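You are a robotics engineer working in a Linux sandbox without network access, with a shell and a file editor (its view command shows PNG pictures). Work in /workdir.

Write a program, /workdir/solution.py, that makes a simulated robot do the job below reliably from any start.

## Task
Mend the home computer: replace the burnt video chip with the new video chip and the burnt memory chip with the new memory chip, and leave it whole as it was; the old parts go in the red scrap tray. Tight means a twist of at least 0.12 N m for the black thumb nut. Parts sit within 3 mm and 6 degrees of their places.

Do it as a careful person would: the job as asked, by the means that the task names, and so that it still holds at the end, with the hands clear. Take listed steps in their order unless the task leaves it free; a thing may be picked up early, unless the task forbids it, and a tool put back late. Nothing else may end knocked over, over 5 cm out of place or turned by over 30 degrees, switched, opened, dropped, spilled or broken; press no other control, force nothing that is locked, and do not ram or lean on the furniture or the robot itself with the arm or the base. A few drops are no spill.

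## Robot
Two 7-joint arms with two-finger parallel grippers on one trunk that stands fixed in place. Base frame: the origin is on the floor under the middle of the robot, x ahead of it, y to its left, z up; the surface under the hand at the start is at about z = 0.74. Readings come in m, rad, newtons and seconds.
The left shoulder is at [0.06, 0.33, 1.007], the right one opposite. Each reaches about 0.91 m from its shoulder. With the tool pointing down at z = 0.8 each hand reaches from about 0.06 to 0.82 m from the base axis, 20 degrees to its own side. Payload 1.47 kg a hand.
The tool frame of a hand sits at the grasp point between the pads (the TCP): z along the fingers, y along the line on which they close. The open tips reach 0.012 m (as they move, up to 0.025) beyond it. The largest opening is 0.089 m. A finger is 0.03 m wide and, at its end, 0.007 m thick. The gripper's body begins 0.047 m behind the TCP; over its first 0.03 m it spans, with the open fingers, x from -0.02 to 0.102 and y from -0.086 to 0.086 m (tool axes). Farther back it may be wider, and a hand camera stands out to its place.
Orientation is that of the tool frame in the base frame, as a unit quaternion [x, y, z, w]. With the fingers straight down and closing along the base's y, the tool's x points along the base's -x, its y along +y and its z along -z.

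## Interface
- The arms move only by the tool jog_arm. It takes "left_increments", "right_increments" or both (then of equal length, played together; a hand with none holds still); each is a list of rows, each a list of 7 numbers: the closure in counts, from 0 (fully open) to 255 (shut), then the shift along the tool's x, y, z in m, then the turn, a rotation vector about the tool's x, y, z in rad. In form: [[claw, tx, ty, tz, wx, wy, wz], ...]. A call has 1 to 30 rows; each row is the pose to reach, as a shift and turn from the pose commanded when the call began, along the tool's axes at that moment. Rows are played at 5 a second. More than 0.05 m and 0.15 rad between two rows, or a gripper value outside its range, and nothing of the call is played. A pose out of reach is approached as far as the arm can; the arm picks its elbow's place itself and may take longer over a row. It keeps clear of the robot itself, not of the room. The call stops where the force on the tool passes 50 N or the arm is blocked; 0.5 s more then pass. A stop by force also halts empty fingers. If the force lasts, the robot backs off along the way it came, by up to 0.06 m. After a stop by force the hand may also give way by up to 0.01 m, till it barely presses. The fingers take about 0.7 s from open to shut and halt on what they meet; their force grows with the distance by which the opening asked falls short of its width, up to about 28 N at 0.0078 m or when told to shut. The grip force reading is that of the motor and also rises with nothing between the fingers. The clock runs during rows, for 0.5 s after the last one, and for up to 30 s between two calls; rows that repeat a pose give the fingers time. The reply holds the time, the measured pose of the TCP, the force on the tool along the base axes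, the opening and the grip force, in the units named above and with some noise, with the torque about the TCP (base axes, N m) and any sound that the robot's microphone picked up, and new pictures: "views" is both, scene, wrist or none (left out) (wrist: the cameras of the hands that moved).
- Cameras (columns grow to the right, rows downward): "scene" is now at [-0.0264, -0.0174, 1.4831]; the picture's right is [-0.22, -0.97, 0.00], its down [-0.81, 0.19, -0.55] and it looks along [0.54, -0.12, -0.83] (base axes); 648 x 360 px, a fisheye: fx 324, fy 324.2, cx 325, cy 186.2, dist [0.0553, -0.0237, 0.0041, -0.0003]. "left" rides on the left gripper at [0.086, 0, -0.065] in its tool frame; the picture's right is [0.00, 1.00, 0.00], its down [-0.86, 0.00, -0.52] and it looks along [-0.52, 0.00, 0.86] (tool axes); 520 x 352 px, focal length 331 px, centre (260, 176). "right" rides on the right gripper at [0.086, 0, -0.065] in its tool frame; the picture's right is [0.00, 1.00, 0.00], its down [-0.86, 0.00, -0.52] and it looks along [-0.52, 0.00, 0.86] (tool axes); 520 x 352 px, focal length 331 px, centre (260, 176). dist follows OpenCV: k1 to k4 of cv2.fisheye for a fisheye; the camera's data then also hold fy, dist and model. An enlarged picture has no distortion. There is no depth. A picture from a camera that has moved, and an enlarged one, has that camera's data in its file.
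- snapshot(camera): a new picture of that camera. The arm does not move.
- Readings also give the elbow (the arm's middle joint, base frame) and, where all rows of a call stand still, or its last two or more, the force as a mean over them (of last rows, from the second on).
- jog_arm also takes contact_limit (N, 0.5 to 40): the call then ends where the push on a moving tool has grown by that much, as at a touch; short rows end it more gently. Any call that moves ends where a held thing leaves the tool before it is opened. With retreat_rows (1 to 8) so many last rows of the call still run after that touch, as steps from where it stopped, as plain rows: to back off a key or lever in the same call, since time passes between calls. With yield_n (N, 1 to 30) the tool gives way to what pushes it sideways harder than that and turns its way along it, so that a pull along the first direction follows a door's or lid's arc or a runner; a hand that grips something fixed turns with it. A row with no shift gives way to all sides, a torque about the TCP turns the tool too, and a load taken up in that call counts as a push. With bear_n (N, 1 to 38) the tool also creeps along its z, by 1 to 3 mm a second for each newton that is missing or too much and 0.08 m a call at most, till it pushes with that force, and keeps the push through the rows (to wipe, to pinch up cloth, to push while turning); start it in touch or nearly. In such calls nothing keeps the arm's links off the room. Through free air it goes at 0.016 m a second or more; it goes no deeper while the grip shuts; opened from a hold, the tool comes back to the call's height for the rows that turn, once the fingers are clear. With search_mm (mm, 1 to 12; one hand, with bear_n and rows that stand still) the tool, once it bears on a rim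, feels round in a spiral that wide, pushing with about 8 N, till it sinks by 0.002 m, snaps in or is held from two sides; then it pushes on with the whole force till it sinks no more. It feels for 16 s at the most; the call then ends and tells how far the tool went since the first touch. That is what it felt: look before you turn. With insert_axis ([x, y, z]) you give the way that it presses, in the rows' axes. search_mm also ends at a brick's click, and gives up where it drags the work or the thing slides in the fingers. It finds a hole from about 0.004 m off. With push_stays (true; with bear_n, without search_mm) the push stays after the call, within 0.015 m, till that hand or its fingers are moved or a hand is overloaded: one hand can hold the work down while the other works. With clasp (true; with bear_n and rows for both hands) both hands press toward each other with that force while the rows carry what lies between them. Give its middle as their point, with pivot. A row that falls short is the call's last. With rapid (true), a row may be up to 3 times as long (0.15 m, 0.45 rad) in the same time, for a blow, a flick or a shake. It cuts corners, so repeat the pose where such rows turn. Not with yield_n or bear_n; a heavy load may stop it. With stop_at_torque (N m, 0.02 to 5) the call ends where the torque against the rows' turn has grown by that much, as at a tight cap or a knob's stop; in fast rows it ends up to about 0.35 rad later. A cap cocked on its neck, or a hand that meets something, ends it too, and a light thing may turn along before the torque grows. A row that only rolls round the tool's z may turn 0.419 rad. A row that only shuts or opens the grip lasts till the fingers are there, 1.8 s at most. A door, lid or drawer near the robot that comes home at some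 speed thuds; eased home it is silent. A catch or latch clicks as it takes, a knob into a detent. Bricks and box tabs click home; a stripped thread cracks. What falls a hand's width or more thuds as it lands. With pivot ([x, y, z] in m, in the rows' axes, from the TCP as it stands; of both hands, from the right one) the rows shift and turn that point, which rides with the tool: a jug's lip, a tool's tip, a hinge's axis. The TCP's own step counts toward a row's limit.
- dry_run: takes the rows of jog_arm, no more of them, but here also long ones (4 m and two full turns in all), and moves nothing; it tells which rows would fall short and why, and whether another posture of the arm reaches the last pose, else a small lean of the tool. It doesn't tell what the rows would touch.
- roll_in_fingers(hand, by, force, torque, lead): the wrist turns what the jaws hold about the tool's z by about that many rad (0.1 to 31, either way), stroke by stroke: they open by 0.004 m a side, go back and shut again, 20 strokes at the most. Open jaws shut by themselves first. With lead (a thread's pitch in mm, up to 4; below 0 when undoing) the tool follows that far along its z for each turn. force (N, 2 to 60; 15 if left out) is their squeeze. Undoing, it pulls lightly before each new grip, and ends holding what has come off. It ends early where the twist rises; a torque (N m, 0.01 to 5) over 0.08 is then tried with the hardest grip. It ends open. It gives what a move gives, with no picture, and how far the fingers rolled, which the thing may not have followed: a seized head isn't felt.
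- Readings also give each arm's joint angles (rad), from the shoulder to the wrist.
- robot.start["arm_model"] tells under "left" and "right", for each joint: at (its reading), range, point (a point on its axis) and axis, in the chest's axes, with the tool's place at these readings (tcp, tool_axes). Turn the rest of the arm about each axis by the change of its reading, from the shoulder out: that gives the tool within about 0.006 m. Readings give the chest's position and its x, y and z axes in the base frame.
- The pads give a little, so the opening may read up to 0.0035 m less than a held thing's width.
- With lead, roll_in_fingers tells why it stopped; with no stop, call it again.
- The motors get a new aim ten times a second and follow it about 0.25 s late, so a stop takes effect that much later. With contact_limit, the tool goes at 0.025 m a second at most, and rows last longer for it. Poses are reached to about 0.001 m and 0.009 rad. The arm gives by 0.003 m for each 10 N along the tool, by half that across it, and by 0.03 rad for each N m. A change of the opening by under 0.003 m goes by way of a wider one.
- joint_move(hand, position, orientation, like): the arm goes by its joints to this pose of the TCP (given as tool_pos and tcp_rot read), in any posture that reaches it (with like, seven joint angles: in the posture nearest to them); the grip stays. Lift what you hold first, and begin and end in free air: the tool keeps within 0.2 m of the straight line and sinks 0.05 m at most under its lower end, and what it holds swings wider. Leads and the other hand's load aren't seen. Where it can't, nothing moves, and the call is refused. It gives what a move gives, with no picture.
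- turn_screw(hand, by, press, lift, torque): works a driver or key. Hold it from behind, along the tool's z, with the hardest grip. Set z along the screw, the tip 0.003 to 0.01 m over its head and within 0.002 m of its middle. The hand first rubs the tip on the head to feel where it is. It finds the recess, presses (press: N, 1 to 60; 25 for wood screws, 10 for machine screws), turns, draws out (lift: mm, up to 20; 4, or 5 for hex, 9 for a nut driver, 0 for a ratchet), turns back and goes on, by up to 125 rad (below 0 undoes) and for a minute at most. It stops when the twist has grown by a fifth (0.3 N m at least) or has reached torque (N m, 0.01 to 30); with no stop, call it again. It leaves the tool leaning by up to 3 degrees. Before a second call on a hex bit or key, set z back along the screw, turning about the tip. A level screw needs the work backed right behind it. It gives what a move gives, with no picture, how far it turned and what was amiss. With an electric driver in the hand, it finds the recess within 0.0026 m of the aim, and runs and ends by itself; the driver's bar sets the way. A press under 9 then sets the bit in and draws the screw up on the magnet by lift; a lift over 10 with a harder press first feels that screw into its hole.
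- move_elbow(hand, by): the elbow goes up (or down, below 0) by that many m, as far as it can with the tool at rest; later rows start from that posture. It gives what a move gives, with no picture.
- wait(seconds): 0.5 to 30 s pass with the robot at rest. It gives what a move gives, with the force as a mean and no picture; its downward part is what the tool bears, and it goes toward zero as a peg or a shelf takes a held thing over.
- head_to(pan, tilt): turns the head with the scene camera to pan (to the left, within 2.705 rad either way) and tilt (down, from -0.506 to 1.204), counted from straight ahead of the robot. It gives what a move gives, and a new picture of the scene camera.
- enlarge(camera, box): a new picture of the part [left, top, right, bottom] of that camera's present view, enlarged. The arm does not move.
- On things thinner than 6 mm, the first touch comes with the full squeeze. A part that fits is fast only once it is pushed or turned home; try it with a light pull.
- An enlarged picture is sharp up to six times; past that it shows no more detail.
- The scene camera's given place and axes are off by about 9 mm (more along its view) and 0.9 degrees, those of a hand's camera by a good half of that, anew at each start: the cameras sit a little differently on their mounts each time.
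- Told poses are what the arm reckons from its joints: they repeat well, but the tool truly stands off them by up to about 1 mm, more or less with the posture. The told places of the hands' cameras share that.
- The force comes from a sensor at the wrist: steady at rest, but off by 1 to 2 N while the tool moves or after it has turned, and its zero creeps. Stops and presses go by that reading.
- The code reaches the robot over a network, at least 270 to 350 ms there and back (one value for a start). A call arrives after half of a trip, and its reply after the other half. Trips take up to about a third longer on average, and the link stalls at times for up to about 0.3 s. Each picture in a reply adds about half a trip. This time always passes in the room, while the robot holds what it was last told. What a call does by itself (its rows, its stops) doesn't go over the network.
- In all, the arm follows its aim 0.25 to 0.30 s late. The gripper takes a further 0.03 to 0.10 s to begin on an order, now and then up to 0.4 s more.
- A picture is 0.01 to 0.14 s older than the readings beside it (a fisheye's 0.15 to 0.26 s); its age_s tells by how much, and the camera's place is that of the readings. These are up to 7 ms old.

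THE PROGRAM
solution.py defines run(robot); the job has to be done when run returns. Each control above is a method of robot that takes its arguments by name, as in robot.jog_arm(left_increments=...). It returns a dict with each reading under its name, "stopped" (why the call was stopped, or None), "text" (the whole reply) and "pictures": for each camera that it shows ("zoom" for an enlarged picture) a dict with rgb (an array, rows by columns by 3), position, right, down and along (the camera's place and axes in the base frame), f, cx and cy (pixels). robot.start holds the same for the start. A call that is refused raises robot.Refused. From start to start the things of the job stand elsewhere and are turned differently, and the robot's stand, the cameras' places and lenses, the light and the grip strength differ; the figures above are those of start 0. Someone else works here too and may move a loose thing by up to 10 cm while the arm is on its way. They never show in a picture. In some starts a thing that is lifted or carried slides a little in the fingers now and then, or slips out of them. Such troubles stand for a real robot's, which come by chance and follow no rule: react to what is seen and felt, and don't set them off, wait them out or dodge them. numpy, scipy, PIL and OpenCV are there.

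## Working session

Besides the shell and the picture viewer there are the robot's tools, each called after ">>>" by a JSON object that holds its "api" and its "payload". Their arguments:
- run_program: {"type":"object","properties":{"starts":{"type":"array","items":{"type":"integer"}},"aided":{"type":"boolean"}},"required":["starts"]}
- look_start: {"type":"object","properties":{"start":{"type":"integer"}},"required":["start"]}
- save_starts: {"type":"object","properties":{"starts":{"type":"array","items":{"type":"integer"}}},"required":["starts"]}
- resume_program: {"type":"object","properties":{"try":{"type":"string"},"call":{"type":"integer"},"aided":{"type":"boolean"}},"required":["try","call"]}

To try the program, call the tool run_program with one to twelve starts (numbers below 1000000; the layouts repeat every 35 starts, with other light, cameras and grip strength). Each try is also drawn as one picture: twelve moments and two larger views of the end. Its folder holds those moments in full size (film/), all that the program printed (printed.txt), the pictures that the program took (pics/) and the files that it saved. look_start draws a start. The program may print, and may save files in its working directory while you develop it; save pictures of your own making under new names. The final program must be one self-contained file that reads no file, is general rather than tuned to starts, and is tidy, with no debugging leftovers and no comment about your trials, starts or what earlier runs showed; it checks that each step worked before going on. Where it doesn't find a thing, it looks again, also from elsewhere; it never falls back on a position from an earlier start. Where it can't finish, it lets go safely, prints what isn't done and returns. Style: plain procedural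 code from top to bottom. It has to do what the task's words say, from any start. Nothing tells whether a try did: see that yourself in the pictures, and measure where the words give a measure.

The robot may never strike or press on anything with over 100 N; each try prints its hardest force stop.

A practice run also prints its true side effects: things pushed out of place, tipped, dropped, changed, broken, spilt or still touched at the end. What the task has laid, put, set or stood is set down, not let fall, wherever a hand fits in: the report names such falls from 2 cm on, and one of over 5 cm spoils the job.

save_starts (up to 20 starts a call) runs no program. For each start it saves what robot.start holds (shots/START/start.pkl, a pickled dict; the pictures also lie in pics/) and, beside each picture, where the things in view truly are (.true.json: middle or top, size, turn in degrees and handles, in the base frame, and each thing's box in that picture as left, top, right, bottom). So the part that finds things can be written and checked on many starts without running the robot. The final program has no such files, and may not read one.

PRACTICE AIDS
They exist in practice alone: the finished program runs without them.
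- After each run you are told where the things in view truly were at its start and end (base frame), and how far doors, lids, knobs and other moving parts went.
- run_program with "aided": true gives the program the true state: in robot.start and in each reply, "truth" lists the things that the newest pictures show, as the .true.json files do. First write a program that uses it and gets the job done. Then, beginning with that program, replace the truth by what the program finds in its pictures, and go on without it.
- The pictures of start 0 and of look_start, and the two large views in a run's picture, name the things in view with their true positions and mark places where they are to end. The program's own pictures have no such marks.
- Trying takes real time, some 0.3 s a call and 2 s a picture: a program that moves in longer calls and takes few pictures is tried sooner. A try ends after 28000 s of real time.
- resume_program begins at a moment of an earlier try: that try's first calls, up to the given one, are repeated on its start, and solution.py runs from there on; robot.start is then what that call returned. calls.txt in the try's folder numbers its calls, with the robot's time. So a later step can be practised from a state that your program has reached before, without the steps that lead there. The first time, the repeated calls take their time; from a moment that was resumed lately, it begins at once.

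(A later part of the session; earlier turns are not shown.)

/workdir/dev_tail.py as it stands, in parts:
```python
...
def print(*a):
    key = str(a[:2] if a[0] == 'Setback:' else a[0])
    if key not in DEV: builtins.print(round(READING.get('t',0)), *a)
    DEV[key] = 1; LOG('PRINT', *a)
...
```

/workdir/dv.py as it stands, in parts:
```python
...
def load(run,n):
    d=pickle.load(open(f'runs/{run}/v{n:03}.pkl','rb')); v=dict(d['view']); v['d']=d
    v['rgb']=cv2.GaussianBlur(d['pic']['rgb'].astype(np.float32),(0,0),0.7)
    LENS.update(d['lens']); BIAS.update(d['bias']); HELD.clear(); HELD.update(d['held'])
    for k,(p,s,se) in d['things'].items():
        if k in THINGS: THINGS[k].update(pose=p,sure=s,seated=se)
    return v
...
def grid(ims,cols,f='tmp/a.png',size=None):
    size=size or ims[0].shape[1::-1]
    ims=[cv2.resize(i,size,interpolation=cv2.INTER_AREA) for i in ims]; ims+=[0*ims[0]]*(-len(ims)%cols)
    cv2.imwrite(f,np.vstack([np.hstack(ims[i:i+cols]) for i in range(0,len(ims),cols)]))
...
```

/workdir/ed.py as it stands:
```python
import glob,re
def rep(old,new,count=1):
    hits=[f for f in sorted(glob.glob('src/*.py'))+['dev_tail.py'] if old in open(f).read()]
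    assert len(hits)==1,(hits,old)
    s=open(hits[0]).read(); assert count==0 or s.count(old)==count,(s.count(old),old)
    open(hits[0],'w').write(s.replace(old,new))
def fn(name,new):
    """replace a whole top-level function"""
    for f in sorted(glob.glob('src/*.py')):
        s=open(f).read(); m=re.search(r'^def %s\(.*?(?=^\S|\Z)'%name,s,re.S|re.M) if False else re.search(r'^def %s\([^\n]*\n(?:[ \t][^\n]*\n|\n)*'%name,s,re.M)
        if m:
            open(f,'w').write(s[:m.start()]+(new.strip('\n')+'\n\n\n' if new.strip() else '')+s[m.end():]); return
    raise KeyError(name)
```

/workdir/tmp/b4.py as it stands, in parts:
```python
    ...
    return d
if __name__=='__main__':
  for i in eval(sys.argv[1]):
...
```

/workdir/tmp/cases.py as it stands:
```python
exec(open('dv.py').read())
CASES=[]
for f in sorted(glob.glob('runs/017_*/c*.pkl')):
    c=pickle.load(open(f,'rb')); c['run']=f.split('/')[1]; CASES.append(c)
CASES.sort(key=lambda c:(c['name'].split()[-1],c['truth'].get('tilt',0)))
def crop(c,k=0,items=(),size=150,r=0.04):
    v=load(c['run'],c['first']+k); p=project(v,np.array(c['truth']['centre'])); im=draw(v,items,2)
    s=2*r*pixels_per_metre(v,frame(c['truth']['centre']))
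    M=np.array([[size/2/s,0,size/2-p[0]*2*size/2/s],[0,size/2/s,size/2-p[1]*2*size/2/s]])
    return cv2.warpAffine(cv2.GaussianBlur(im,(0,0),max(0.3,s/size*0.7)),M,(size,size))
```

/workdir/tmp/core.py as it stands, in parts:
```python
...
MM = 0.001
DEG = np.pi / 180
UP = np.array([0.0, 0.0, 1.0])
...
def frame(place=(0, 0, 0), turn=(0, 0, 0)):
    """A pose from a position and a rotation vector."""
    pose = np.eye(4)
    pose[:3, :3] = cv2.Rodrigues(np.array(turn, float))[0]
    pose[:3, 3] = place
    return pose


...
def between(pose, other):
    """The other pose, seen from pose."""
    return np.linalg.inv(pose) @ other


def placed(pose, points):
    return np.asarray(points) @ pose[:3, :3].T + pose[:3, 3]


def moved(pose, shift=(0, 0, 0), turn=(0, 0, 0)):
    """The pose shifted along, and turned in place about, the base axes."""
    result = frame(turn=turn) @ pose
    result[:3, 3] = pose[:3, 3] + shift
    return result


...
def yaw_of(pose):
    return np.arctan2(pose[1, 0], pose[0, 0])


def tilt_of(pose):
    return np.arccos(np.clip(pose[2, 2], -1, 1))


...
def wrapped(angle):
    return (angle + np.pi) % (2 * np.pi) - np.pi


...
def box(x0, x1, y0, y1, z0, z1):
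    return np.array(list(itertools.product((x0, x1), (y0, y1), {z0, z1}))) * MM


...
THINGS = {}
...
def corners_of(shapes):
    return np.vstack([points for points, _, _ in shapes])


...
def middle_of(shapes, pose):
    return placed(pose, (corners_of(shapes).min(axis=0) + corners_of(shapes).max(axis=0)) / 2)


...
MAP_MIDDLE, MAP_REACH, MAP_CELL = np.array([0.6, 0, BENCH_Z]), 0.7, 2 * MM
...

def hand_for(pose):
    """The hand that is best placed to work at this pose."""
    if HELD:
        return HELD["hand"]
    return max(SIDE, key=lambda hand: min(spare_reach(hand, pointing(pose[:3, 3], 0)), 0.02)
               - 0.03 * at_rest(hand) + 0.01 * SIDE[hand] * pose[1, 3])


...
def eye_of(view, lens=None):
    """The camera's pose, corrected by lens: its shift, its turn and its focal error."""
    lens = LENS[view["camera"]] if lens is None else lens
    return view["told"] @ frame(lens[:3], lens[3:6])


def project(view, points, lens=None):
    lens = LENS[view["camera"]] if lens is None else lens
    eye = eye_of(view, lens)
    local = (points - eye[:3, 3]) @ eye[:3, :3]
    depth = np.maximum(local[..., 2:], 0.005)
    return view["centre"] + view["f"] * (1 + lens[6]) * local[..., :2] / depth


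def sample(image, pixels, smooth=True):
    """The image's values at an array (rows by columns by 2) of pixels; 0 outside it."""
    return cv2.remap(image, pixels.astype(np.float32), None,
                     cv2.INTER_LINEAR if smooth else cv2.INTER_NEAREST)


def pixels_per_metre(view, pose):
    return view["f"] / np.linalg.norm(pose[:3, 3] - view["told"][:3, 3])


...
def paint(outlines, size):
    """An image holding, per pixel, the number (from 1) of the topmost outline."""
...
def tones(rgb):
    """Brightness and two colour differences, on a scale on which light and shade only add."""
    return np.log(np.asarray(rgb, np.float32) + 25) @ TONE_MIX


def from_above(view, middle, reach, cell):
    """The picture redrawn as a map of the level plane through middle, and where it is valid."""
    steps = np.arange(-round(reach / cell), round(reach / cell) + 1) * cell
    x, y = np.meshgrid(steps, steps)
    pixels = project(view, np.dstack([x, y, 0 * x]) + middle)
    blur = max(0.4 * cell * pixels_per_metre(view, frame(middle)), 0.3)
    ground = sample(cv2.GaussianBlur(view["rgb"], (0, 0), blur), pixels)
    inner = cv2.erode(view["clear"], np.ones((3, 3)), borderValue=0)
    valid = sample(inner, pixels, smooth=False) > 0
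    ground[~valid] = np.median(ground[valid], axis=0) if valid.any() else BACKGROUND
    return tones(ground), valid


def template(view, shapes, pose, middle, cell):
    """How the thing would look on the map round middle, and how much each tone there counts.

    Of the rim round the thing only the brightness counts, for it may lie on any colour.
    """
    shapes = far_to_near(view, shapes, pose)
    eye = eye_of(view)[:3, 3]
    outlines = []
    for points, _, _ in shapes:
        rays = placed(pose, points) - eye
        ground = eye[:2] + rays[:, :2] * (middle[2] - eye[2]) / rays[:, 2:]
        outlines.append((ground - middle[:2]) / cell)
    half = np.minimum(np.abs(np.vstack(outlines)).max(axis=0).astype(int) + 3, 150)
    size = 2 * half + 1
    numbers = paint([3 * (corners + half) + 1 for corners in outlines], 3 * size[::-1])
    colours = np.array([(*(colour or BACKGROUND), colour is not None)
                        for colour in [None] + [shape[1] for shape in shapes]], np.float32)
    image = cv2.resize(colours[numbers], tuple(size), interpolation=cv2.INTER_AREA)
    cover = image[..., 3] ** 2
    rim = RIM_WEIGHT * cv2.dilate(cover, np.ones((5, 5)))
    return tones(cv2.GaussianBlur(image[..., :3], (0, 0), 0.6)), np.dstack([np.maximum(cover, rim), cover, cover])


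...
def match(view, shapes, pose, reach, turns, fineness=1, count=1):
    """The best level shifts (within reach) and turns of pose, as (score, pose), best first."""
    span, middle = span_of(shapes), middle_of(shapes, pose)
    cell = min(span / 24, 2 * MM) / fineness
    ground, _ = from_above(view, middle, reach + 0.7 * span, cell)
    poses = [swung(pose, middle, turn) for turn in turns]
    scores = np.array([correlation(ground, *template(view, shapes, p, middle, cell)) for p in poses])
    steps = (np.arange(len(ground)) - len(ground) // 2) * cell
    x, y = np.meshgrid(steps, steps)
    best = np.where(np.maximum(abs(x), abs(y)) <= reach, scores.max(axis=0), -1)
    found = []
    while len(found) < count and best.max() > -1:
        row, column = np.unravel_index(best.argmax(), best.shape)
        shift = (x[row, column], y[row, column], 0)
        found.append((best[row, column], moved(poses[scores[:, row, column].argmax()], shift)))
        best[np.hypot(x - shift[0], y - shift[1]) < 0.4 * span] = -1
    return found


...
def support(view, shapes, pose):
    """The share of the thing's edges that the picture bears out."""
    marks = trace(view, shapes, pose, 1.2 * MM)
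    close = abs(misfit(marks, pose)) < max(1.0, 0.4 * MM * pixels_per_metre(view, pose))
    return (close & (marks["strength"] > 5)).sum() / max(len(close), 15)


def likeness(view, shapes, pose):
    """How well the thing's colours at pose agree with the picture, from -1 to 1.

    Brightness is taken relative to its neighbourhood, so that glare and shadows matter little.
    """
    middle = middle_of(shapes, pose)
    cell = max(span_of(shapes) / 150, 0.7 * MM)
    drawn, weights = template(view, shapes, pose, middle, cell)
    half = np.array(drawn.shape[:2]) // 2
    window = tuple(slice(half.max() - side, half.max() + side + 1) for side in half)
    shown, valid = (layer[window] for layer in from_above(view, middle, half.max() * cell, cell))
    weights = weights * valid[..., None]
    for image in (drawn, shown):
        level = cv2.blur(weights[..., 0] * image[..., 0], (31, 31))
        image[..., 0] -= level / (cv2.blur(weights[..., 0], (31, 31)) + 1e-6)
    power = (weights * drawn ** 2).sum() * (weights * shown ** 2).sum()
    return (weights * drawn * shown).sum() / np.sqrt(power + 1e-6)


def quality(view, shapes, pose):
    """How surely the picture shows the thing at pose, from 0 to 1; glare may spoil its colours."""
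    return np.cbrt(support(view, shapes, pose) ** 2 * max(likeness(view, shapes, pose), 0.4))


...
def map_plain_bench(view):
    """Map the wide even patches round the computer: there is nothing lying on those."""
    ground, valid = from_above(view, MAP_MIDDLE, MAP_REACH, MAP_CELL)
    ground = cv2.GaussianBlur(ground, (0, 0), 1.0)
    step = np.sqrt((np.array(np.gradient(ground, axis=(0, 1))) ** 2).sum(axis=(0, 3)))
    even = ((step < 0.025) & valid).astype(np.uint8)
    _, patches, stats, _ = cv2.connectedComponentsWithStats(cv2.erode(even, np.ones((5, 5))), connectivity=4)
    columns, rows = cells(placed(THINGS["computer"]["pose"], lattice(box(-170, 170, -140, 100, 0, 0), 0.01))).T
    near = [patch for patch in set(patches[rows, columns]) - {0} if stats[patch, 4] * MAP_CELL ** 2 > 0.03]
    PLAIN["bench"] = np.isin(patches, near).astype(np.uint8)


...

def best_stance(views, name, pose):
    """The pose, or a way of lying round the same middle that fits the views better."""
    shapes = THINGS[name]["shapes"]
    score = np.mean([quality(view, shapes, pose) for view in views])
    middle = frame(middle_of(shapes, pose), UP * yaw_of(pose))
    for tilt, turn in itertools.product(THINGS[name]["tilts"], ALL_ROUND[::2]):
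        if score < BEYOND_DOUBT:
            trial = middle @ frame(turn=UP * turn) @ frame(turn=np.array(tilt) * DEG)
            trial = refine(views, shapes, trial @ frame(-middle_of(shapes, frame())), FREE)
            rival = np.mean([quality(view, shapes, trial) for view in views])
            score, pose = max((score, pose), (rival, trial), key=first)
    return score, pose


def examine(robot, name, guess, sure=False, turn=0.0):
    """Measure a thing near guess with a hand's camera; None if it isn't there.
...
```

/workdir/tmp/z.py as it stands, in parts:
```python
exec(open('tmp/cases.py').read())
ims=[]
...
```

View /workdir/tmp/a.png

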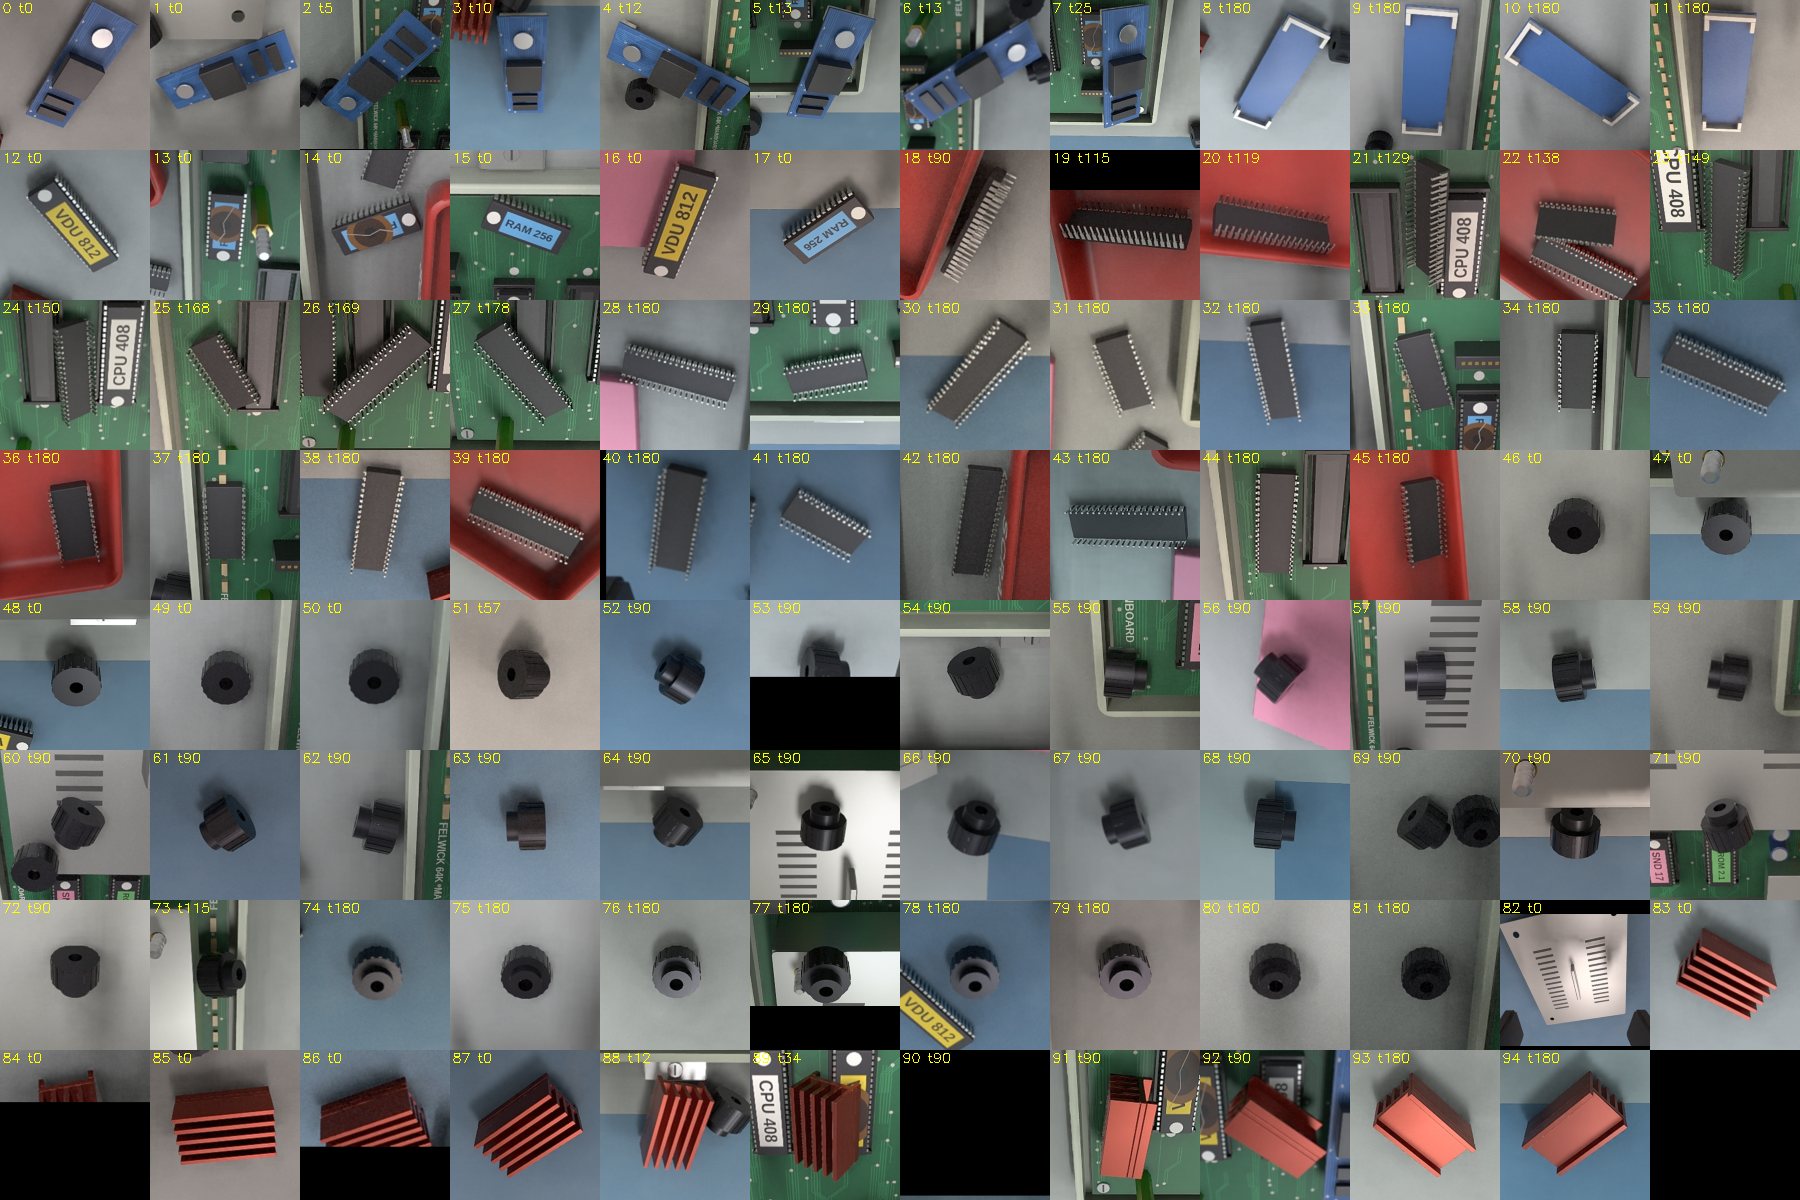

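```bash
cd /workdir && cat > tmp/b6.py <<'E'
exec(open('tmp/cases.py').read())
import multiprocessing as mp
cv2.setNumThreads(1)
SKIP={53,84,86,90,77}
def one(i):
    c=CASES[i]; vs=[load(c['run'],c['first']+k) for k in range(3)]; load(c['run'],c['first'])
    it=iter(vs); log=[]
    g=globals(); g['hover']=lambda *a,**k:None; g['look']=lambda *a,**k:next(it); g['hand_for']=lambda p:vs[0]['camera']
    name=c['name']; shapes=THINGS[name]['shapes']; THINGS[name]['seated']=False
    def s2(v,s,*a,**k):
        r=_sight(v,s,*a,**k); log.append((r,'%.2f/%.2f/%.2f'%(support(v,s,r),likeness(v,s,r),quality(v,s,r)))); return r
    def b2(views,*a):
        r=_bs(views,*a); log.append((r[1],'B'+' '.join('%.2f/%.2f/%.2f'%(support(v,shapes,r[1]),likeness(v,shapes,r[1]),quality(v,shapes,r[1])) for v in views))); return r
    g['sight']=s2; g['best_stance']=b2
    t=time.process_time(); r=examine(None,name,c['guess']); t=time.process_time()-t
    T=c['truth']
    def err(p):
        e=(middle_of(shapes,p)-T['centre'])*1000; dt=tilt_of(p)/DEG-T.get('tilt',0)
        dy=0 if 'nut' in name or abs(p[2,0])>0.9 else wrapped(2*(yaw_of(p)-T['yaw']*DEG))/2/DEG
        return np.linalg.norm(e),dt,dy
    ok=r is not None and err(r)[0]<3.5 and abs(err(r)[1])<12 and abs(err(r)[2])<8
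    txt='%d %s t%s %s '%(i,name,T.get('tilt'),'OK' if ok else 'NONE' if r is None else 'WRONG')+' | '.join('e%.0f t%+.0f y%+.0f %s'%(*err(p),s) for p,s in log)
    p=r if r is not None else log[-1][0]
    ims=[crop(c,k,[(name,p)],220,0.055 if 'clock' in name else 0.035) for k in (0,1)]; cv2.putText(ims[0],str(i),(2,14),0,0.5,(0,255,255),1)
    return ok,txt,t,ims,err(p)
if __name__=='__main__':
    sel=[i for i,c in enumerate(CASES) if i not in SKIP and (len(sys.argv)<2 or any(a in c['name'] or a==str(i) for a in sys.argv[1:]))]
    with mp.Pool(2) as P_: R=P_.map(one,sel,1)
    V=os.environ.get('V')
    for ok,txt,t,_,_ in R:
        if not ok or V: print(txt)
    print(sum(r[0] for r in R),'of',len(R),'cpu %.1f'%np.mean([r[2] for r in R]),'mean err',np.mean([np.abs(r[4]) for r in R if r[0]],axis=0))
    bad=[im for r in R if not r[0] or V for im in r[3]]
    if bad: grid(bad[:40],8)
else: pass
E
sed -i 's/^def one(i):/_sight,_bs=sight,best_stance\ndef one(i):/' tmp/b6.py; time OMP_NUM_THREADS=1 python3 tmp/b6.py
```

```text
9 clock board t180 WRONG e6 t-1 y+1 0.97/0.90/0.94 | e5 t-0 y+0 0.87/0.87/0.87 | e4 t-3 y+0 B0.72/0.89/0.77 0.82/0.86/0.83
11 clock board t180 WRONG e6 t-3 y-0 0.95/0.71/0.86 | e2 t-0 y-0 0.89/0.71/0.83 | e4 t-2 y-0 B0.91/0.66/0.82 0.86/0.70/0.80
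12 new video chip t0 WRONG e5 t+0 y-0 0.88/0.80/0.86 | e4 t+1 y-0 0.89/0.86/0.88 | e5 t+0 y-0 B0.87/0.81/0.85 0.89/0.87/0.88
18 burnt video chip t90 NONE e8 t+13 y+0 0.73/0.48/0.63 | e19 t-8 y+10 0.79/0.51/0.69 | e7 t-7 y+4 B0.47/0.50/0.48 0.64/0.49/0.59
19 burnt video chip t115 NONE e92 t-2 y-89 0.68/0.08/0.57 | e62 t+26 y+88 0.80/0.13/0.63 | e75 t+42 y-88 B0.44/0.10/0.43 0.69/0.13/0.57
20 burnt video chip t119 NONE e45 t-62 y-62 0.55/0.48/0.52 | e52 t-59 y-83 0.64/0.47/0.58 | e24 t-38 y-6 B0.41/0.03/0.40 0.37/0.05/0.38
21 burnt video chip t129 WRONG e32 t-51 y+1 0.77/0.62/0.72 | e41 t-63 y+3 0.88/0.60/0.77 | e33 t-46 y+1 B0.67/0.60/0.65 0.80/0.55/0.71
23 burnt video chip t149 WRONG e25 t-58 y+3 0.64/0.14/0.55 | e41 t-67 y+4 0.95/0.28/0.71 | e96 t-56 y+4 B0.67/-0.17/0.57 0.92/0.12/0.70
24 new video chip t150 NONE e22 t-150 y-3 0.99/0.46/0.77 | e21 t-149 y-3 1.00/0.47/0.77 | e22 t-149 y-3 B0.99/0.46/0.77 1.00/0.47/0.78
25 burnt memory chip t168 NONE e15 t-142 y-26 0.56/0.15/0.50 | e39 t-132 y-9 0.48/0.27/0.45 | e36 t-78 y-76 B0.45/-0.08/0.43 0.49/0.10/0.46
26 new video chip t169 NONE e36 t-168 y+45 1.00/0.51/0.80 | e36 t-168 y+45 1.00/0.51/0.80 | e36 t-169 y+45 B1.00/0.50/0.79 0.91/0.52/0.75
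27 new video chip t178 NONE e35 t-167 y-35 0.77/0.21/0.62 | e35 t-140 y-21 0.53/0.15/0.48 | e27 t-81 y-35 B0.47/0.09/0.44 0.66/-0.11/0.56
28 burnt video chip t180 NONE e38 t-94 y-79 0.90/0.61/0.79 | e43 t-98 y-81 0.89/0.56/0.76 | e47 t-90 y-79 B0.88/0.53/0.75 0.40/0.30/0.40
29 new memory chip t180 WRONG e44 t-48 y-15 0.88/0.62/0.78 | e38 t-62 y-15 0.93/0.61/0.81 | e42 t-40 y-13 B0.82/0.61/0.74 0.77/0.16/0.62
30 new video chip t180 NONE e17 t-76 y-3 0.72/0.57/0.67 | e6 t-69 y+2 0.88/0.50/0.73 | e2 t-19 y+1 B0.59/0.18/0.52 0.91/0.20/0.69
31 new memory chip t180 NONE e64 t-80 y-18 0.93/0.47/0.74 | e81 t-70 y-21 0.67/0.46/0.59 | e54 t-77 y-18 B0.87/0.44/0.69 0.74/0.42/0.62
32 new video chip t180 NONE e14 t-2 y+0 0.97/0.70/0.87 | e14 t-14 y-3 0.68/0.54/0.63 | e2 t-39 y-0 B0.81/0.57/0.72 0.55/0.30/0.50
33 new memory chip t180 NONE e11 t-7 y+2 0.80/0.32/0.63 | e22 t-48 y-13 0.78/-0.10/0.63 | e49 t-103 y-15 B0.75/-0.10/0.61 0.54/0.14/0.49
34 new memory chip t180 NONE e37 t-92 y+1 0.90/0.62/0.79 | e41 t-94 y-2 0.77/0.47/0.65 | e48 t-91 y+1 B0.88/0.67/0.81 0.37/0.24/0.38
35 new video chip t180 NONE e10 t-139 y+8 0.77/0.20/0.62 | e18 t-106 y+3 0.52/0.51/0.52 | e35 t-107 y-0 B0.75/0.08/0.61 0.47/0.52/0.49
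36 burnt memory chip t180 NONE e3 t-2 y+1 0.89/0.38/0.68 | e17 t-28 y-9 0.89/0.14/0.68 | e1 t-3 y+1 B0.90/0.38/0.68 0.66/-0.02/0.56
37 new memory chip t180 NONE e49 t-151 y+2 0.62/0.59/0.61 | e39 t-155 y+4 0.59/0.51/0.56 | e33 t-133 y+1 B0.70/0.25/0.58 0.65/0.17/0.55
38 new video chip t180 NONE e6 t-1 y-0 0.94/0.48/0.75 | e7 t-24 y-1 0.82/0.39/0.65 | e2 t-29 y+0 B0.53/0.41/0.49 0.75/0.40/0.61
39 burnt video chip t180 NONE e22 t-6 y-12 0.67/0.13/0.56 | e33 t-12 y-14 0.50/0.15/0.46 | e23 t-0 y-11 B0.65/0.12/0.55 0.43/0.13/0.42
40 new video chip t180 NONE e61 t-170 y-62 0.48/-0.13/0.45 | e52 t-152 y-49 0.39/0.01/0.39
41 new memory chip t180 NONE e5 t-17 y+5 0.87/0.11/0.67 | e9 t-6 y+1 0.99/0.63/0.85 | e2 t-13 y-2 B0.49/0.07/0.46 0.62/0.46/0.56
43 new video chip t180 NONE e6 t-13 y-3 0.82/0.31/0.65 | e3 t-30 y-1 0.87/0.57/0.75 | e2 t-28 y-1 B0.71/0.38/0.58 0.57/0.55/0.57
44 burnt video chip t180 NONE e59 t-21 y+1 0.68/0.04/0.57 | e18 t-32 y+8 0.66/0.21/0.56 | e18 t-80 y+5 B0.59/0.10/0.52 0.46/0.05/0.44
45 burnt memory chip t180 NONE e57 t-127 y-55 0.92/-0.62/0.70 | e57 t-127 y-55 0.00/0.02/0.00
52 far left nut t90 NONE e14 t-29 y+0 0.41/0.46/0.43 | e10 t-18 y+0 0.40/0.49/0.43 | e15 t-80 y+0 B0.31/0.13/0.34 0.30/0.34/0.33
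73 near nut t115 NONE e25 t-109 y+0 0.49/0.42/0.47 | e84 t-46 y+0 0.62/0.20/0.53 | e31 t-53 y+0 B0.18/-0.15/0.24 0.26/0.24/0.30
89 heat sink t34 NONE e2 t+3 y+0 0.60/0.80/0.66 | e8 t-27 y+1 0.27/0.84/0.39
92 heat sink t90 NONE e3 t-78 y+2 0.41/0.84/0.52 | e9 t-85 y+0 0.23/0.73/0.33
57 of 90 cpu 3.8 mean err [0.95 0.87 0.18]
real	2m57.352s
user	5m46.807s
sys	0m0.344s
```

```bash
cd /workdir && cat > tmp/z.py <<'E'
exec(open('tmp/cases.py').read())
ims=[]
PITCH=2.54*MM
for i in (18,20,21,22,23,24,25,26,33,36,42,45):
    c=CASES[i]; T=c['truth']
    for k in (0,1):
        v=load(c['run'],c['first']+k); cell=PITCH/6
        steps=np.arange(-80,81)*cell; x,y=np.meshgrid(steps,steps[30:-30])
        px=project(v,placed(frame(T['centre'],UP*T['yaw']*DEG),np.dstack([x,y,0*x])))
        rgb=sample(v['rgb'],px); g=tones(rgb)[...,0]
        t=np.arange(-18,19); w=np.hanning(39)[1:-1]; w/=w.sum()
        a=np.hypot(*[cv2.filter2D(g,-1,(w*f(t*2*np.pi/6))[None]) for f in (np.cos,np.sin)])
        ims+=[(255*(rgb[...,::-1]/255)**.75).astype('u1'),cv2.cvtColor((255*a**2/(a**2+0.03**2)).astype('u1'),cv2.COLOR_GRAY2BGR)]
grid(ims,8,size=(225,141))
E
python3 tmp/z.py
```

```text
(no output)
```

View /workdir/tmp/a.png

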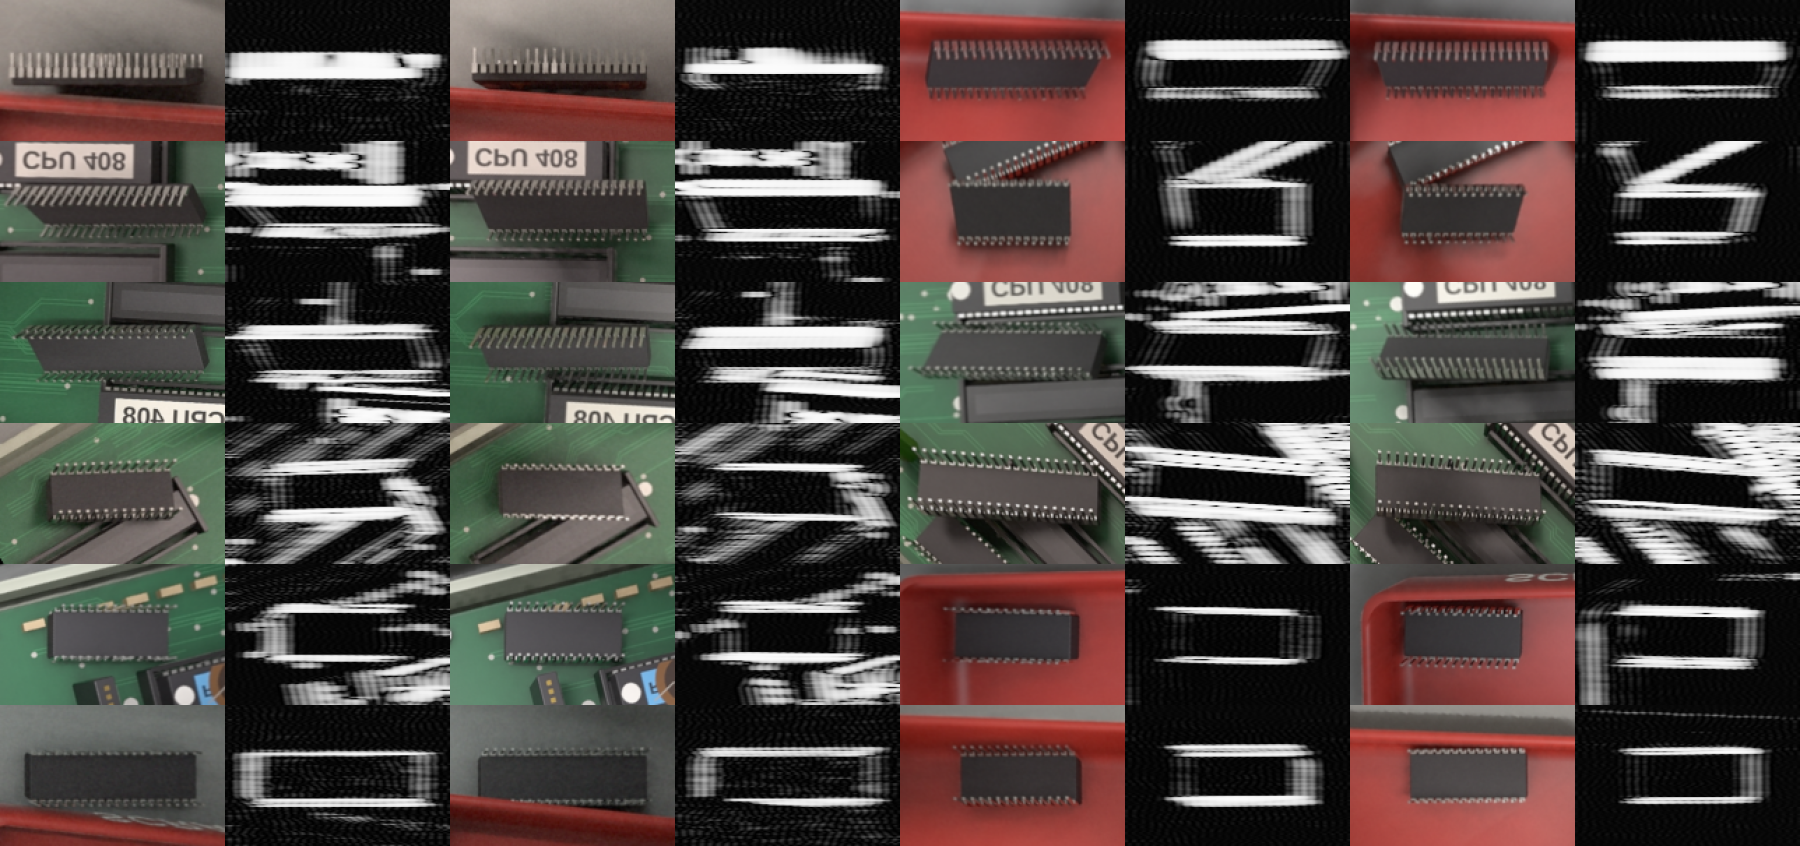

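```bash
cd /workdir && cp -r src tmp/src_016 && cat > tmp/e1.py <<'E'
from ed import *
rep('''def from_above(view, middle, reach, cell):
    """The picture redrawn as a map of the level plane through middle, and where it is valid."""
    steps = np.arange(-round(reach / cell), round(reach / cell) + 1) * cell
    x, y = np.meshgrid(steps, steps)
    pixels = project(view, np.dstack([x, y, 0 * x]) + middle)
    blur = max(0.4 * cell * pixels_per_metre(view, frame(middle)), 0.3)
''','''def map_points(reach, cell):
    """The points of a square map, counted from its middle."""
    steps = np.arange(-round(reach / cell), round(reach / cell) + 1) * cell
    return np.dstack([*np.meshgrid(steps, steps), np.zeros((len(steps),) * 2)])


def from_above(view, plane, reach, cell):
    """The picture redrawn as a map of the x-y plane of a frame, and where it is valid."""
    pixels = project(view, placed(plane, map_points(reach, cell)))
    blur = max(0.4 * cell * pixels_per_metre(view, plane), 0.3)
''')
rep('''def template(view, shapes, pose, middle, cell):''','''def cast(view, points, plane):
    """Where the points appear on the map of that plane."""
    inward = np.linalg.inv(plane)
    eye = placed(inward, eye_of(view)[:3, 3])
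    rays = placed(inward, points) - eye
    return eye[:2] - rays[:, :2] * eye[2] / rays[:, 2:]


def template(view, shapes, pose, middle, cell):''')
rep('''    eye = eye_of(view)[:3, 3]
    outlines = []
    for points, _, _ in shapes:
        rays = placed(pose, points) - eye
        ground = eye[:2] + rays[:, :2] * (middle[2] - eye[2]) / rays[:, 2:]
        outlines.append((ground - middle[:2]) / cell)
''','''    outlines = [cast(view, placed(pose, points), frame(middle)) / cell for points, _, _ in shapes]
''')
rep("from_above(view, middle, reach + 0.7 * span, cell)","from_above(view, frame(middle), reach + 0.7 * span, cell)")
rep("from_above(view, middle, half.max() * cell, cell)","from_above(view, frame(middle), half.max() * cell, cell)")
rep("from_above(view, MAP_MIDDLE, MAP_REACH, MAP_CELL)","from_above(view, frame(MAP_MIDDLE), MAP_REACH, MAP_CELL)")
E
PYTHONPATH=. python3 tmp/e1.py; cat > tmp/pins.py <<'E'
PIN_PITCH=2.54*MM
EPS=float(os.environ.get('EPS',0.02)); PER=int(os.environ.get('PER',4)); PEN=float(os.environ.get('PEN',0.5))
def pin_match(views, shapes, poses, reach):
    """(score, pose): the best of these poses, all round one long axis, shifted by up to reach to where the views show its pins."""
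    cell, half = PIN_PITCH / 4, corners_of(shapes)[:, 0].max() / MM
    plane = frame(middle_of(shapes, poses[0]), UP * yaw_of(poses[0])) @ frame(turn=(0, -np.arcsin(poses[0][2, 0]), 0))
    size = np.array([half + 12, 14]) * MM // cell
    shifts = map_points(reach + size[0] * cell, cell)
    scores = np.zeros((len(poses), *shifts.shape[:2])) - 9 * (abs(shifts).max(axis=2) > reach)
    for view in views:
        light = from_above(view, plane, reach + size[0] * cell, cell)[0][..., 0]
        beat = np.pi / 2 * np.arange(len(light))
        mean, square, *waves = (cv2.blur(light * factor, (4*PER, 1)) for factor in (1, light, np.cos(beat), np.sin(beat)))
        unrest = square - mean ** 2 + EPS ** 2
        rhythm = (2 * (waves[0] ** 2 + waves[1] ** 2) / unrest).astype(np.float32)
        rough = 1 - EPS / np.sqrt(unrest)
        for score, pose in zip(scores, poses):
            near = np.sign(between(pose, eye_of(view))[1, 3])
            solids = [box(-half, half, -7 * near, -8 * near, 0, 6.5), box(-half, half, -7, 7, 4, 9),
                      box(6-half, half-6, -6, 6, 4, 4), box(-half, half, 7 * near, 8 * near, 0, 6.5)]
            numbers = paint([cast(view, placed(pose, solid), plane) / cell + size for solid in solids], (2 * size[::-1] + 1).astype(int))
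            pins, belly = (np.isin(numbers, kinds).astype(np.float32) for kinds in ((1, 4), 3))
            around = cv2.dilate(np.float32(numbers > 0), np.ones((7, 13)))
            score += cv2.filter2D(rhythm, -1, pins) / np.sqrt(pins.sum() * (cv2.filter2D(rhythm ** 2, -1, around) + 0.1*pins.sum()))
            score -= PEN * cv2.filter2D(rough, -1, belly / (belly.sum()+50))
    best, row, column = np.unravel_index(scores.argmax(), scores.shape)
    return scores.max() / len(views), moved(poses[best], plane[:3, :3] @ shifts[row, column])

def about_middle(shapes, pose, turn):
    middle = middle_of(shapes, frame())
    return pose @ frame(middle, turn) @ frame(-middle)

def sight_pins(view, shapes, guess, reach):
    level = frame(middle_of(shapes, guess) - middle_of(shapes, frame()))
    return max((pin_match([view], shapes, [about_middle(shapes, moved(level, turn=UP * yaw), (roll, 0, 0)) for roll in np.arange(90, 271, 30) * DEG], reach)
                for yaw in np.arange(0, 180, 6) * DEG), key=first)

def refine_pins(views, shapes, pose):
    ray = middle_of(shapes, pose) - eye_of(views[0])[:3, 3]
    score, pose = max((pin_match(views, shapes, [moved(pose, ray * share)], 4 * MM) for share in np.arange(-0.2, 0.21, 0.02)), key=first)
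    for step in (2, 2, 2, 2, 1, 1, 1, 0.5, 0.5):
        side = np.cross(UP, pose[:3, 0])
        for turn, shift in ((UP*1.5*DEG, 0*UP), (np.cross(ray,pose[:3,0])/np.linalg.norm(ray)*4*DEG, 0*UP), (pose[:3,0]*8*DEG, 0*UP), (0*UP, ray*0.008)):
            m = middle_of(shapes, pose)
            score, pose = max([(score, pose)] + [pin_match(views, shapes, [frame(m + s*step*shift, s*step*turn) @ frame(-m) @ pose], 2 * MM) for s in (1, -1)], key=first)
    return score, pose
E
cat > tmp/b7.py <<'E'
exec(open('tmp/cases.py').read()); exec(open('tmp/pins.py').read())
import multiprocessing as mp
cv2.setNumThreads(1)
def one(i):
    c=CASES[i]; vs=[load(c['run'],c['first']+k) for k in range(2)]
    name=c['name'] if 'chip' in c['name'] else ('new video chip','new memory chip')[i%2]; shapes=THINGS[name]['shapes']; T=c['truth']
    def err(p):
        e=(middle_of(shapes,p)-T['centre'])*1000
        return 'e(%.1f %.1f %.1f) t%+.0f y%+.0f'%(e@p[:3,0],e@np.cross(UP,p[:3,0]),e[2],tilt_of(p)/DEG-T.get('tilt',0),wrapped(2*(yaw_of(p)-T['yaw']*DEG))/2/DEG)
    t=time.process_time(); s,p=sight_pins(vs[0],shapes,c['guess'],0.03); t1=time.process_time(); s2,p2=refine_pins(vs,shapes,p)
    return '%d t%s %.2f | %.2f %s cpu %.1f %.1f'%(i,T.get('tilt'),s,s2,err(p2),t1-t,time.process_time()-t1)
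with mp.Pool(2) as P_: print('\n'.join(P_.map(one,[2,4,6,7,13,15]+list(range(18,46))+[55,57,60,71,78,89,91,92],1)))
E
time OMP_NUM_THREADS=1 python3 tmp/b7.py
```

```text
2 t5 0.31 | 0.29 e(31.7 -6.6 -3.6) t+107 y-51 cpu 1.9 1.2
4 t12 0.19 | 0.27 e(40.5 -38.8 -47.9) t+109 y+59 cpu 1.9 1.2
6 t13 0.26 | 0.29 e(42.9 -1.0 -2.4) t+99 y-32 cpu 1.9 1.2
7 t25 0.31 | 0.36 e(-21.5 -28.4 -11.1) t+61 y+0 cpu 1.3 0.9
13 t0 0.52 | 0.78 e(41.5 45.4 -14.4) t+124 y+80 cpu 1.3 0.9
15 t0 0.57 | 0.57 e(0.4 -10.1 -4.3) t+108 y-0 cpu 1.2 1.0
18 t90 0.78 | 0.79 e(0.1 0.5 -0.8) t+4 y-1 cpu 1.9 1.3
19 t115 0.52 | 0.60 e(6.7 -1.3 0.6) t-15 y-1 cpu 1.9 1.2
20 t119 0.68 | 0.79 e(0.2 2.8 1.6) t-19 y+1 cpu 2.0 1.3
21 t129 0.76 | 0.72 e(-3.4 7.6 -0.1) t-55 y+0 cpu 2.0 1.2
22 t138 0.75 | 0.61 e(13.5 -12.9 -4.6) t-22 y-22 cpu 1.3 1.0
23 t149 0.60 | 0.66 e(0.1 -4.8 -1.1) t-59 y+3 cpu 1.9 1.2
24 t150 0.63 | 0.50 e(-2.8 8.3 -8.8) t-60 y-3 cpu 1.9 1.3
25 t168 0.53 | 0.41 e(-5.3 0.4 6.5) t-56 y+0 cpu 1.2 1.0
26 t169 0.50 | 0.58 e(-1.1 4.1 -2.4) t-54 y-0 cpu 2.0 1.4
27 t178 0.66 | 0.58 e(1.0 0.2 -1.1) t+0 y+1 cpu 1.9 1.2
28 t180 0.68 | 0.58 e(1.1 0.3 -0.5) t-4 y-1 cpu 2.1 1.3
29 t180 0.70 | 0.60 e(-0.7 9.4 -6.2) t-60 y-1 cpu 1.3 1.0
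30 t180 0.67 | 0.65 e(1.8 1.0 -3.4) t-9 y+1 cpu 2.0 1.3
31 t180 0.71 | 0.57 e(-2.5 -1.0 2.4) t-26 y-1 cpu 1.4 1.1
32 t180 0.73 | 0.60 e(-3.2 -0.8 1.7) t-26 y-0 cpu 2.0 1.3
33 t180 0.51 | 0.51 e(-1.1 2.8 -6.8) t-31 y+2 cpu 1.4 1.1
34 t180 0.67 | 0.66 e(-0.7 -0.0 0.1) t-16 y+0 cpu 1.4 1.1
35 t180 0.70 | 0.57 e(0.7 10.0 -6.3) t-100 y+1 cpu 1.9 1.1
36 t180 0.52 | 0.55 e(1.0 0.2 -1.0) t+0 y+0 cpu 1.4 1.1
37 t180 0.53 | 0.66 e(-0.9 0.2 -2.4) t-6 y+2 cpu 1.2 1.0
38 t180 0.61 | 0.52 e(0.7 0.5 -0.5) t-30 y+2 cpu 2.1 1.4
39 t180 0.65 | 0.54 e(-1.8 10.4 -6.6) t-96 y-0 cpu 1.9 1.2
40 t180 0.50 | 0.53 e(-24.8 51.8 -7.6) t-60 y-47 cpu 2.1 1.4
41 t180 0.54 | 0.57 e(1.2 -10.1 -9.8) t-72 y+5 cpu 1.3 1.0
42 t180 0.58 | 0.50 e(2.7 -1.5 1.3) t-26 y+0 cpu 1.9 1.2
43 t180 0.76 | 0.64 e(0.2 -0.7 0.0) t-2 y-0 cpu 2.1 1.4
44 t180 0.60 | 0.70 e(2.3 -0.2 -1.9) t-10 y-0 cpu 1.9 1.2
45 t180 0.36 | 0.48 e(3.4 -6.0 -5.4) t-80 y-2 cpu 1.4 1.1
55 t90 0.44 | 0.39 e(22.3 -15.3 -4.5) t+82 y+7 cpu 1.2 0.9
57 t90 0.20 | 0.12 e(-29.4 20.2 -13.4) t+0 y-1 cpu 1.4 1.0
60 t90 0.21 | 0.22 e(-37.9 29.7 -10.9) t+30 y-10 cpu 1.9 1.2
71 t90 0.28 | 0.26 e(-10.3 -37.4 -26.5) t+30 y-11 cpu 1.3 1.0
78 t180 0.62 | 0.54 e(3.3 -23.5 -13.1) t-76 y-24 cpu 2.0 1.4
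89 t34 0.44 | 0.39 e(14.1 20.0 -4.8) t+48 y+0 cpu 1.3 1.0
91 t90 0.52 | 0.47 e(-25.2 11.4 -7.0) t+12 y+6 cpu 1.2 1.0
92 t90 0.40 | 0.39 e(4.0 -22.0 -23.0) t+0 y-50 cpu 2.1 1.4
real	1m1.580s
user	1m58.243s
sys	0m1.609s
```

```bash
cd /workdir && cat > tmp/z.py <<'E'
exec(open('tmp/cases.py').read())
ims=[]
PITCH=2.54*MM
for i in range(18,46):
    c=CASES[i]; T=c['truth']; out=[]
    for k in (0,1,2):
        v=load(c['run'],c['first']+k); cell=PITCH/5
        g=from_above(v,frame(T['centre'],UP*T['yaw']*DEG),0.034,cell)[0][25:-25]
        h,w=np.array(g.shape[:2])//2; out.append(np.median(g[h-2:h+3,w-10:w+10].reshape(-1,3),axis=0))
        if k==0 and i in (18,19,21,22,23,24,25,26,29,31,33,35,39,41,42,45):
            light=g[...,0]; beat=2*np.pi/5*np.arange(light.shape[1])
            mean, square, *waves = (cv2.blur(light * f, (20, 1)) for f in (1, light, np.cos(beat), np.sin(beat)))
            r=2*(waves[0]**2+waves[1]**2); r=cv2.blur(r,(1,3))/(cv2.blur(square-mean**2,(1,3))+0.02**2)
            body=np.exp(-(g[...,1]**2+g[...,2]**2)/0.2**2-np.maximum(light-4.4,0)**2/0.25**2)
            ims+=[cv2.cvtColor(np.clip(x,0,255).astype('u1'),cv2.COLOR_GRAY2BGR) for x in ((light-3.4)*130,r*255,body*255)]
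    if T['tilt']>135: print(i,np.round(np.ravel(out),2).tolist(),end='; ')
grid(ims,9,size=(200,126))
E
python3 tmp/z.py | sed -E 's/(\.[0-9]{2})[0-9]+/\1/g; s/, / /g'
```

```text
22 [3.98 0.02 0.01 3.97 0.03 0.01 4.53 0.02 0.03]; 23 [4.25 0.01 0.00 4.25 0.02 0.00 4.21 0.01 0.01]; 24 [4.32 0.00 0.00 4.19 0.00 0.00 4.17 0.00 0.01]; 25 [4.26 0.07 0.03 4.30 0.07 0.03 4.25 0.07 0.03]; 26 [4.40 0.07 0.05 4.19 0.07 0.03 4.19 0.07 0.03]; 27 [4.40 -0.0 -0.0 4.25 -0.00 -0.0 4.26 -0.0 -0.0]; 28 [4.38 -0.01 -0.03 4.21 -0.01 -0.03 4.15 -0.01 -0.03]; 29 [4.51 -0.01 -0.03 4.19 -0.01 -0.03 4.21 -0.01 -0.05]; 30 [4.36 0.03 0.05 4.34 0.03 0.05 4.03 0.03 0.03]; 31 [4.44 0.03 0.03 4.42 0.03 0.05 4.01 0.03 0.03]; 32 [4.38 0.0 -0.02 4.42 0.0 -0.02 4.09 0.0 -0.02]; 33 [4.36 0.01 -0.01 4.38 0.01 -0.01 4.46 0.01 -0.00]; 34 [4.30 0.0 -0.0 4.28 -0.0 -0.0 4.03 -0.0 -0.00]; 35 [4.26 -0.00 -0.02 4.40 -0.00 -0.02 3.97 -0.00 -0.01]; 36 [4.01 0.02 -0.00 4.09 0.02 -0.00 4.40 0.01 -0.01]; 37 [4.19 0.00 -0.02 4.32 0.00 -0.01 4.53 0.00 -0.01]; 38 [4.42 0.07 0.05 4.34 0.07 0.05 4.15 0.07 0.05]; 39 [4.30 0.01 0.00 4.32 0.00 0.00 4.11 0.01 0.00]; 40 [4.17 -0.00 -0.02 4.34 -0.01 -0.02 4.23 -0.01 -0.02]; 41 [4.34 -0.01 -0.03 4.21 -0.00 -0.02 4.19 -0.00 -0.03]; 42 [3.97 0.00 0.0 3.96 0.0 -0.0 4.23 -0.00 0.0]; 43 [4.17 -0.07 -0.05 3.92 -0.07 -0.05 4.05 -0.07 -0.05]; 44 [4.42 0.07 0.03 4.32 0.07 0.03 4.01 0.07 0.02]; 45 [3.99 0.07 0.01 4.32 0.05 0.01 4.46 0.03 0.01]; 
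```

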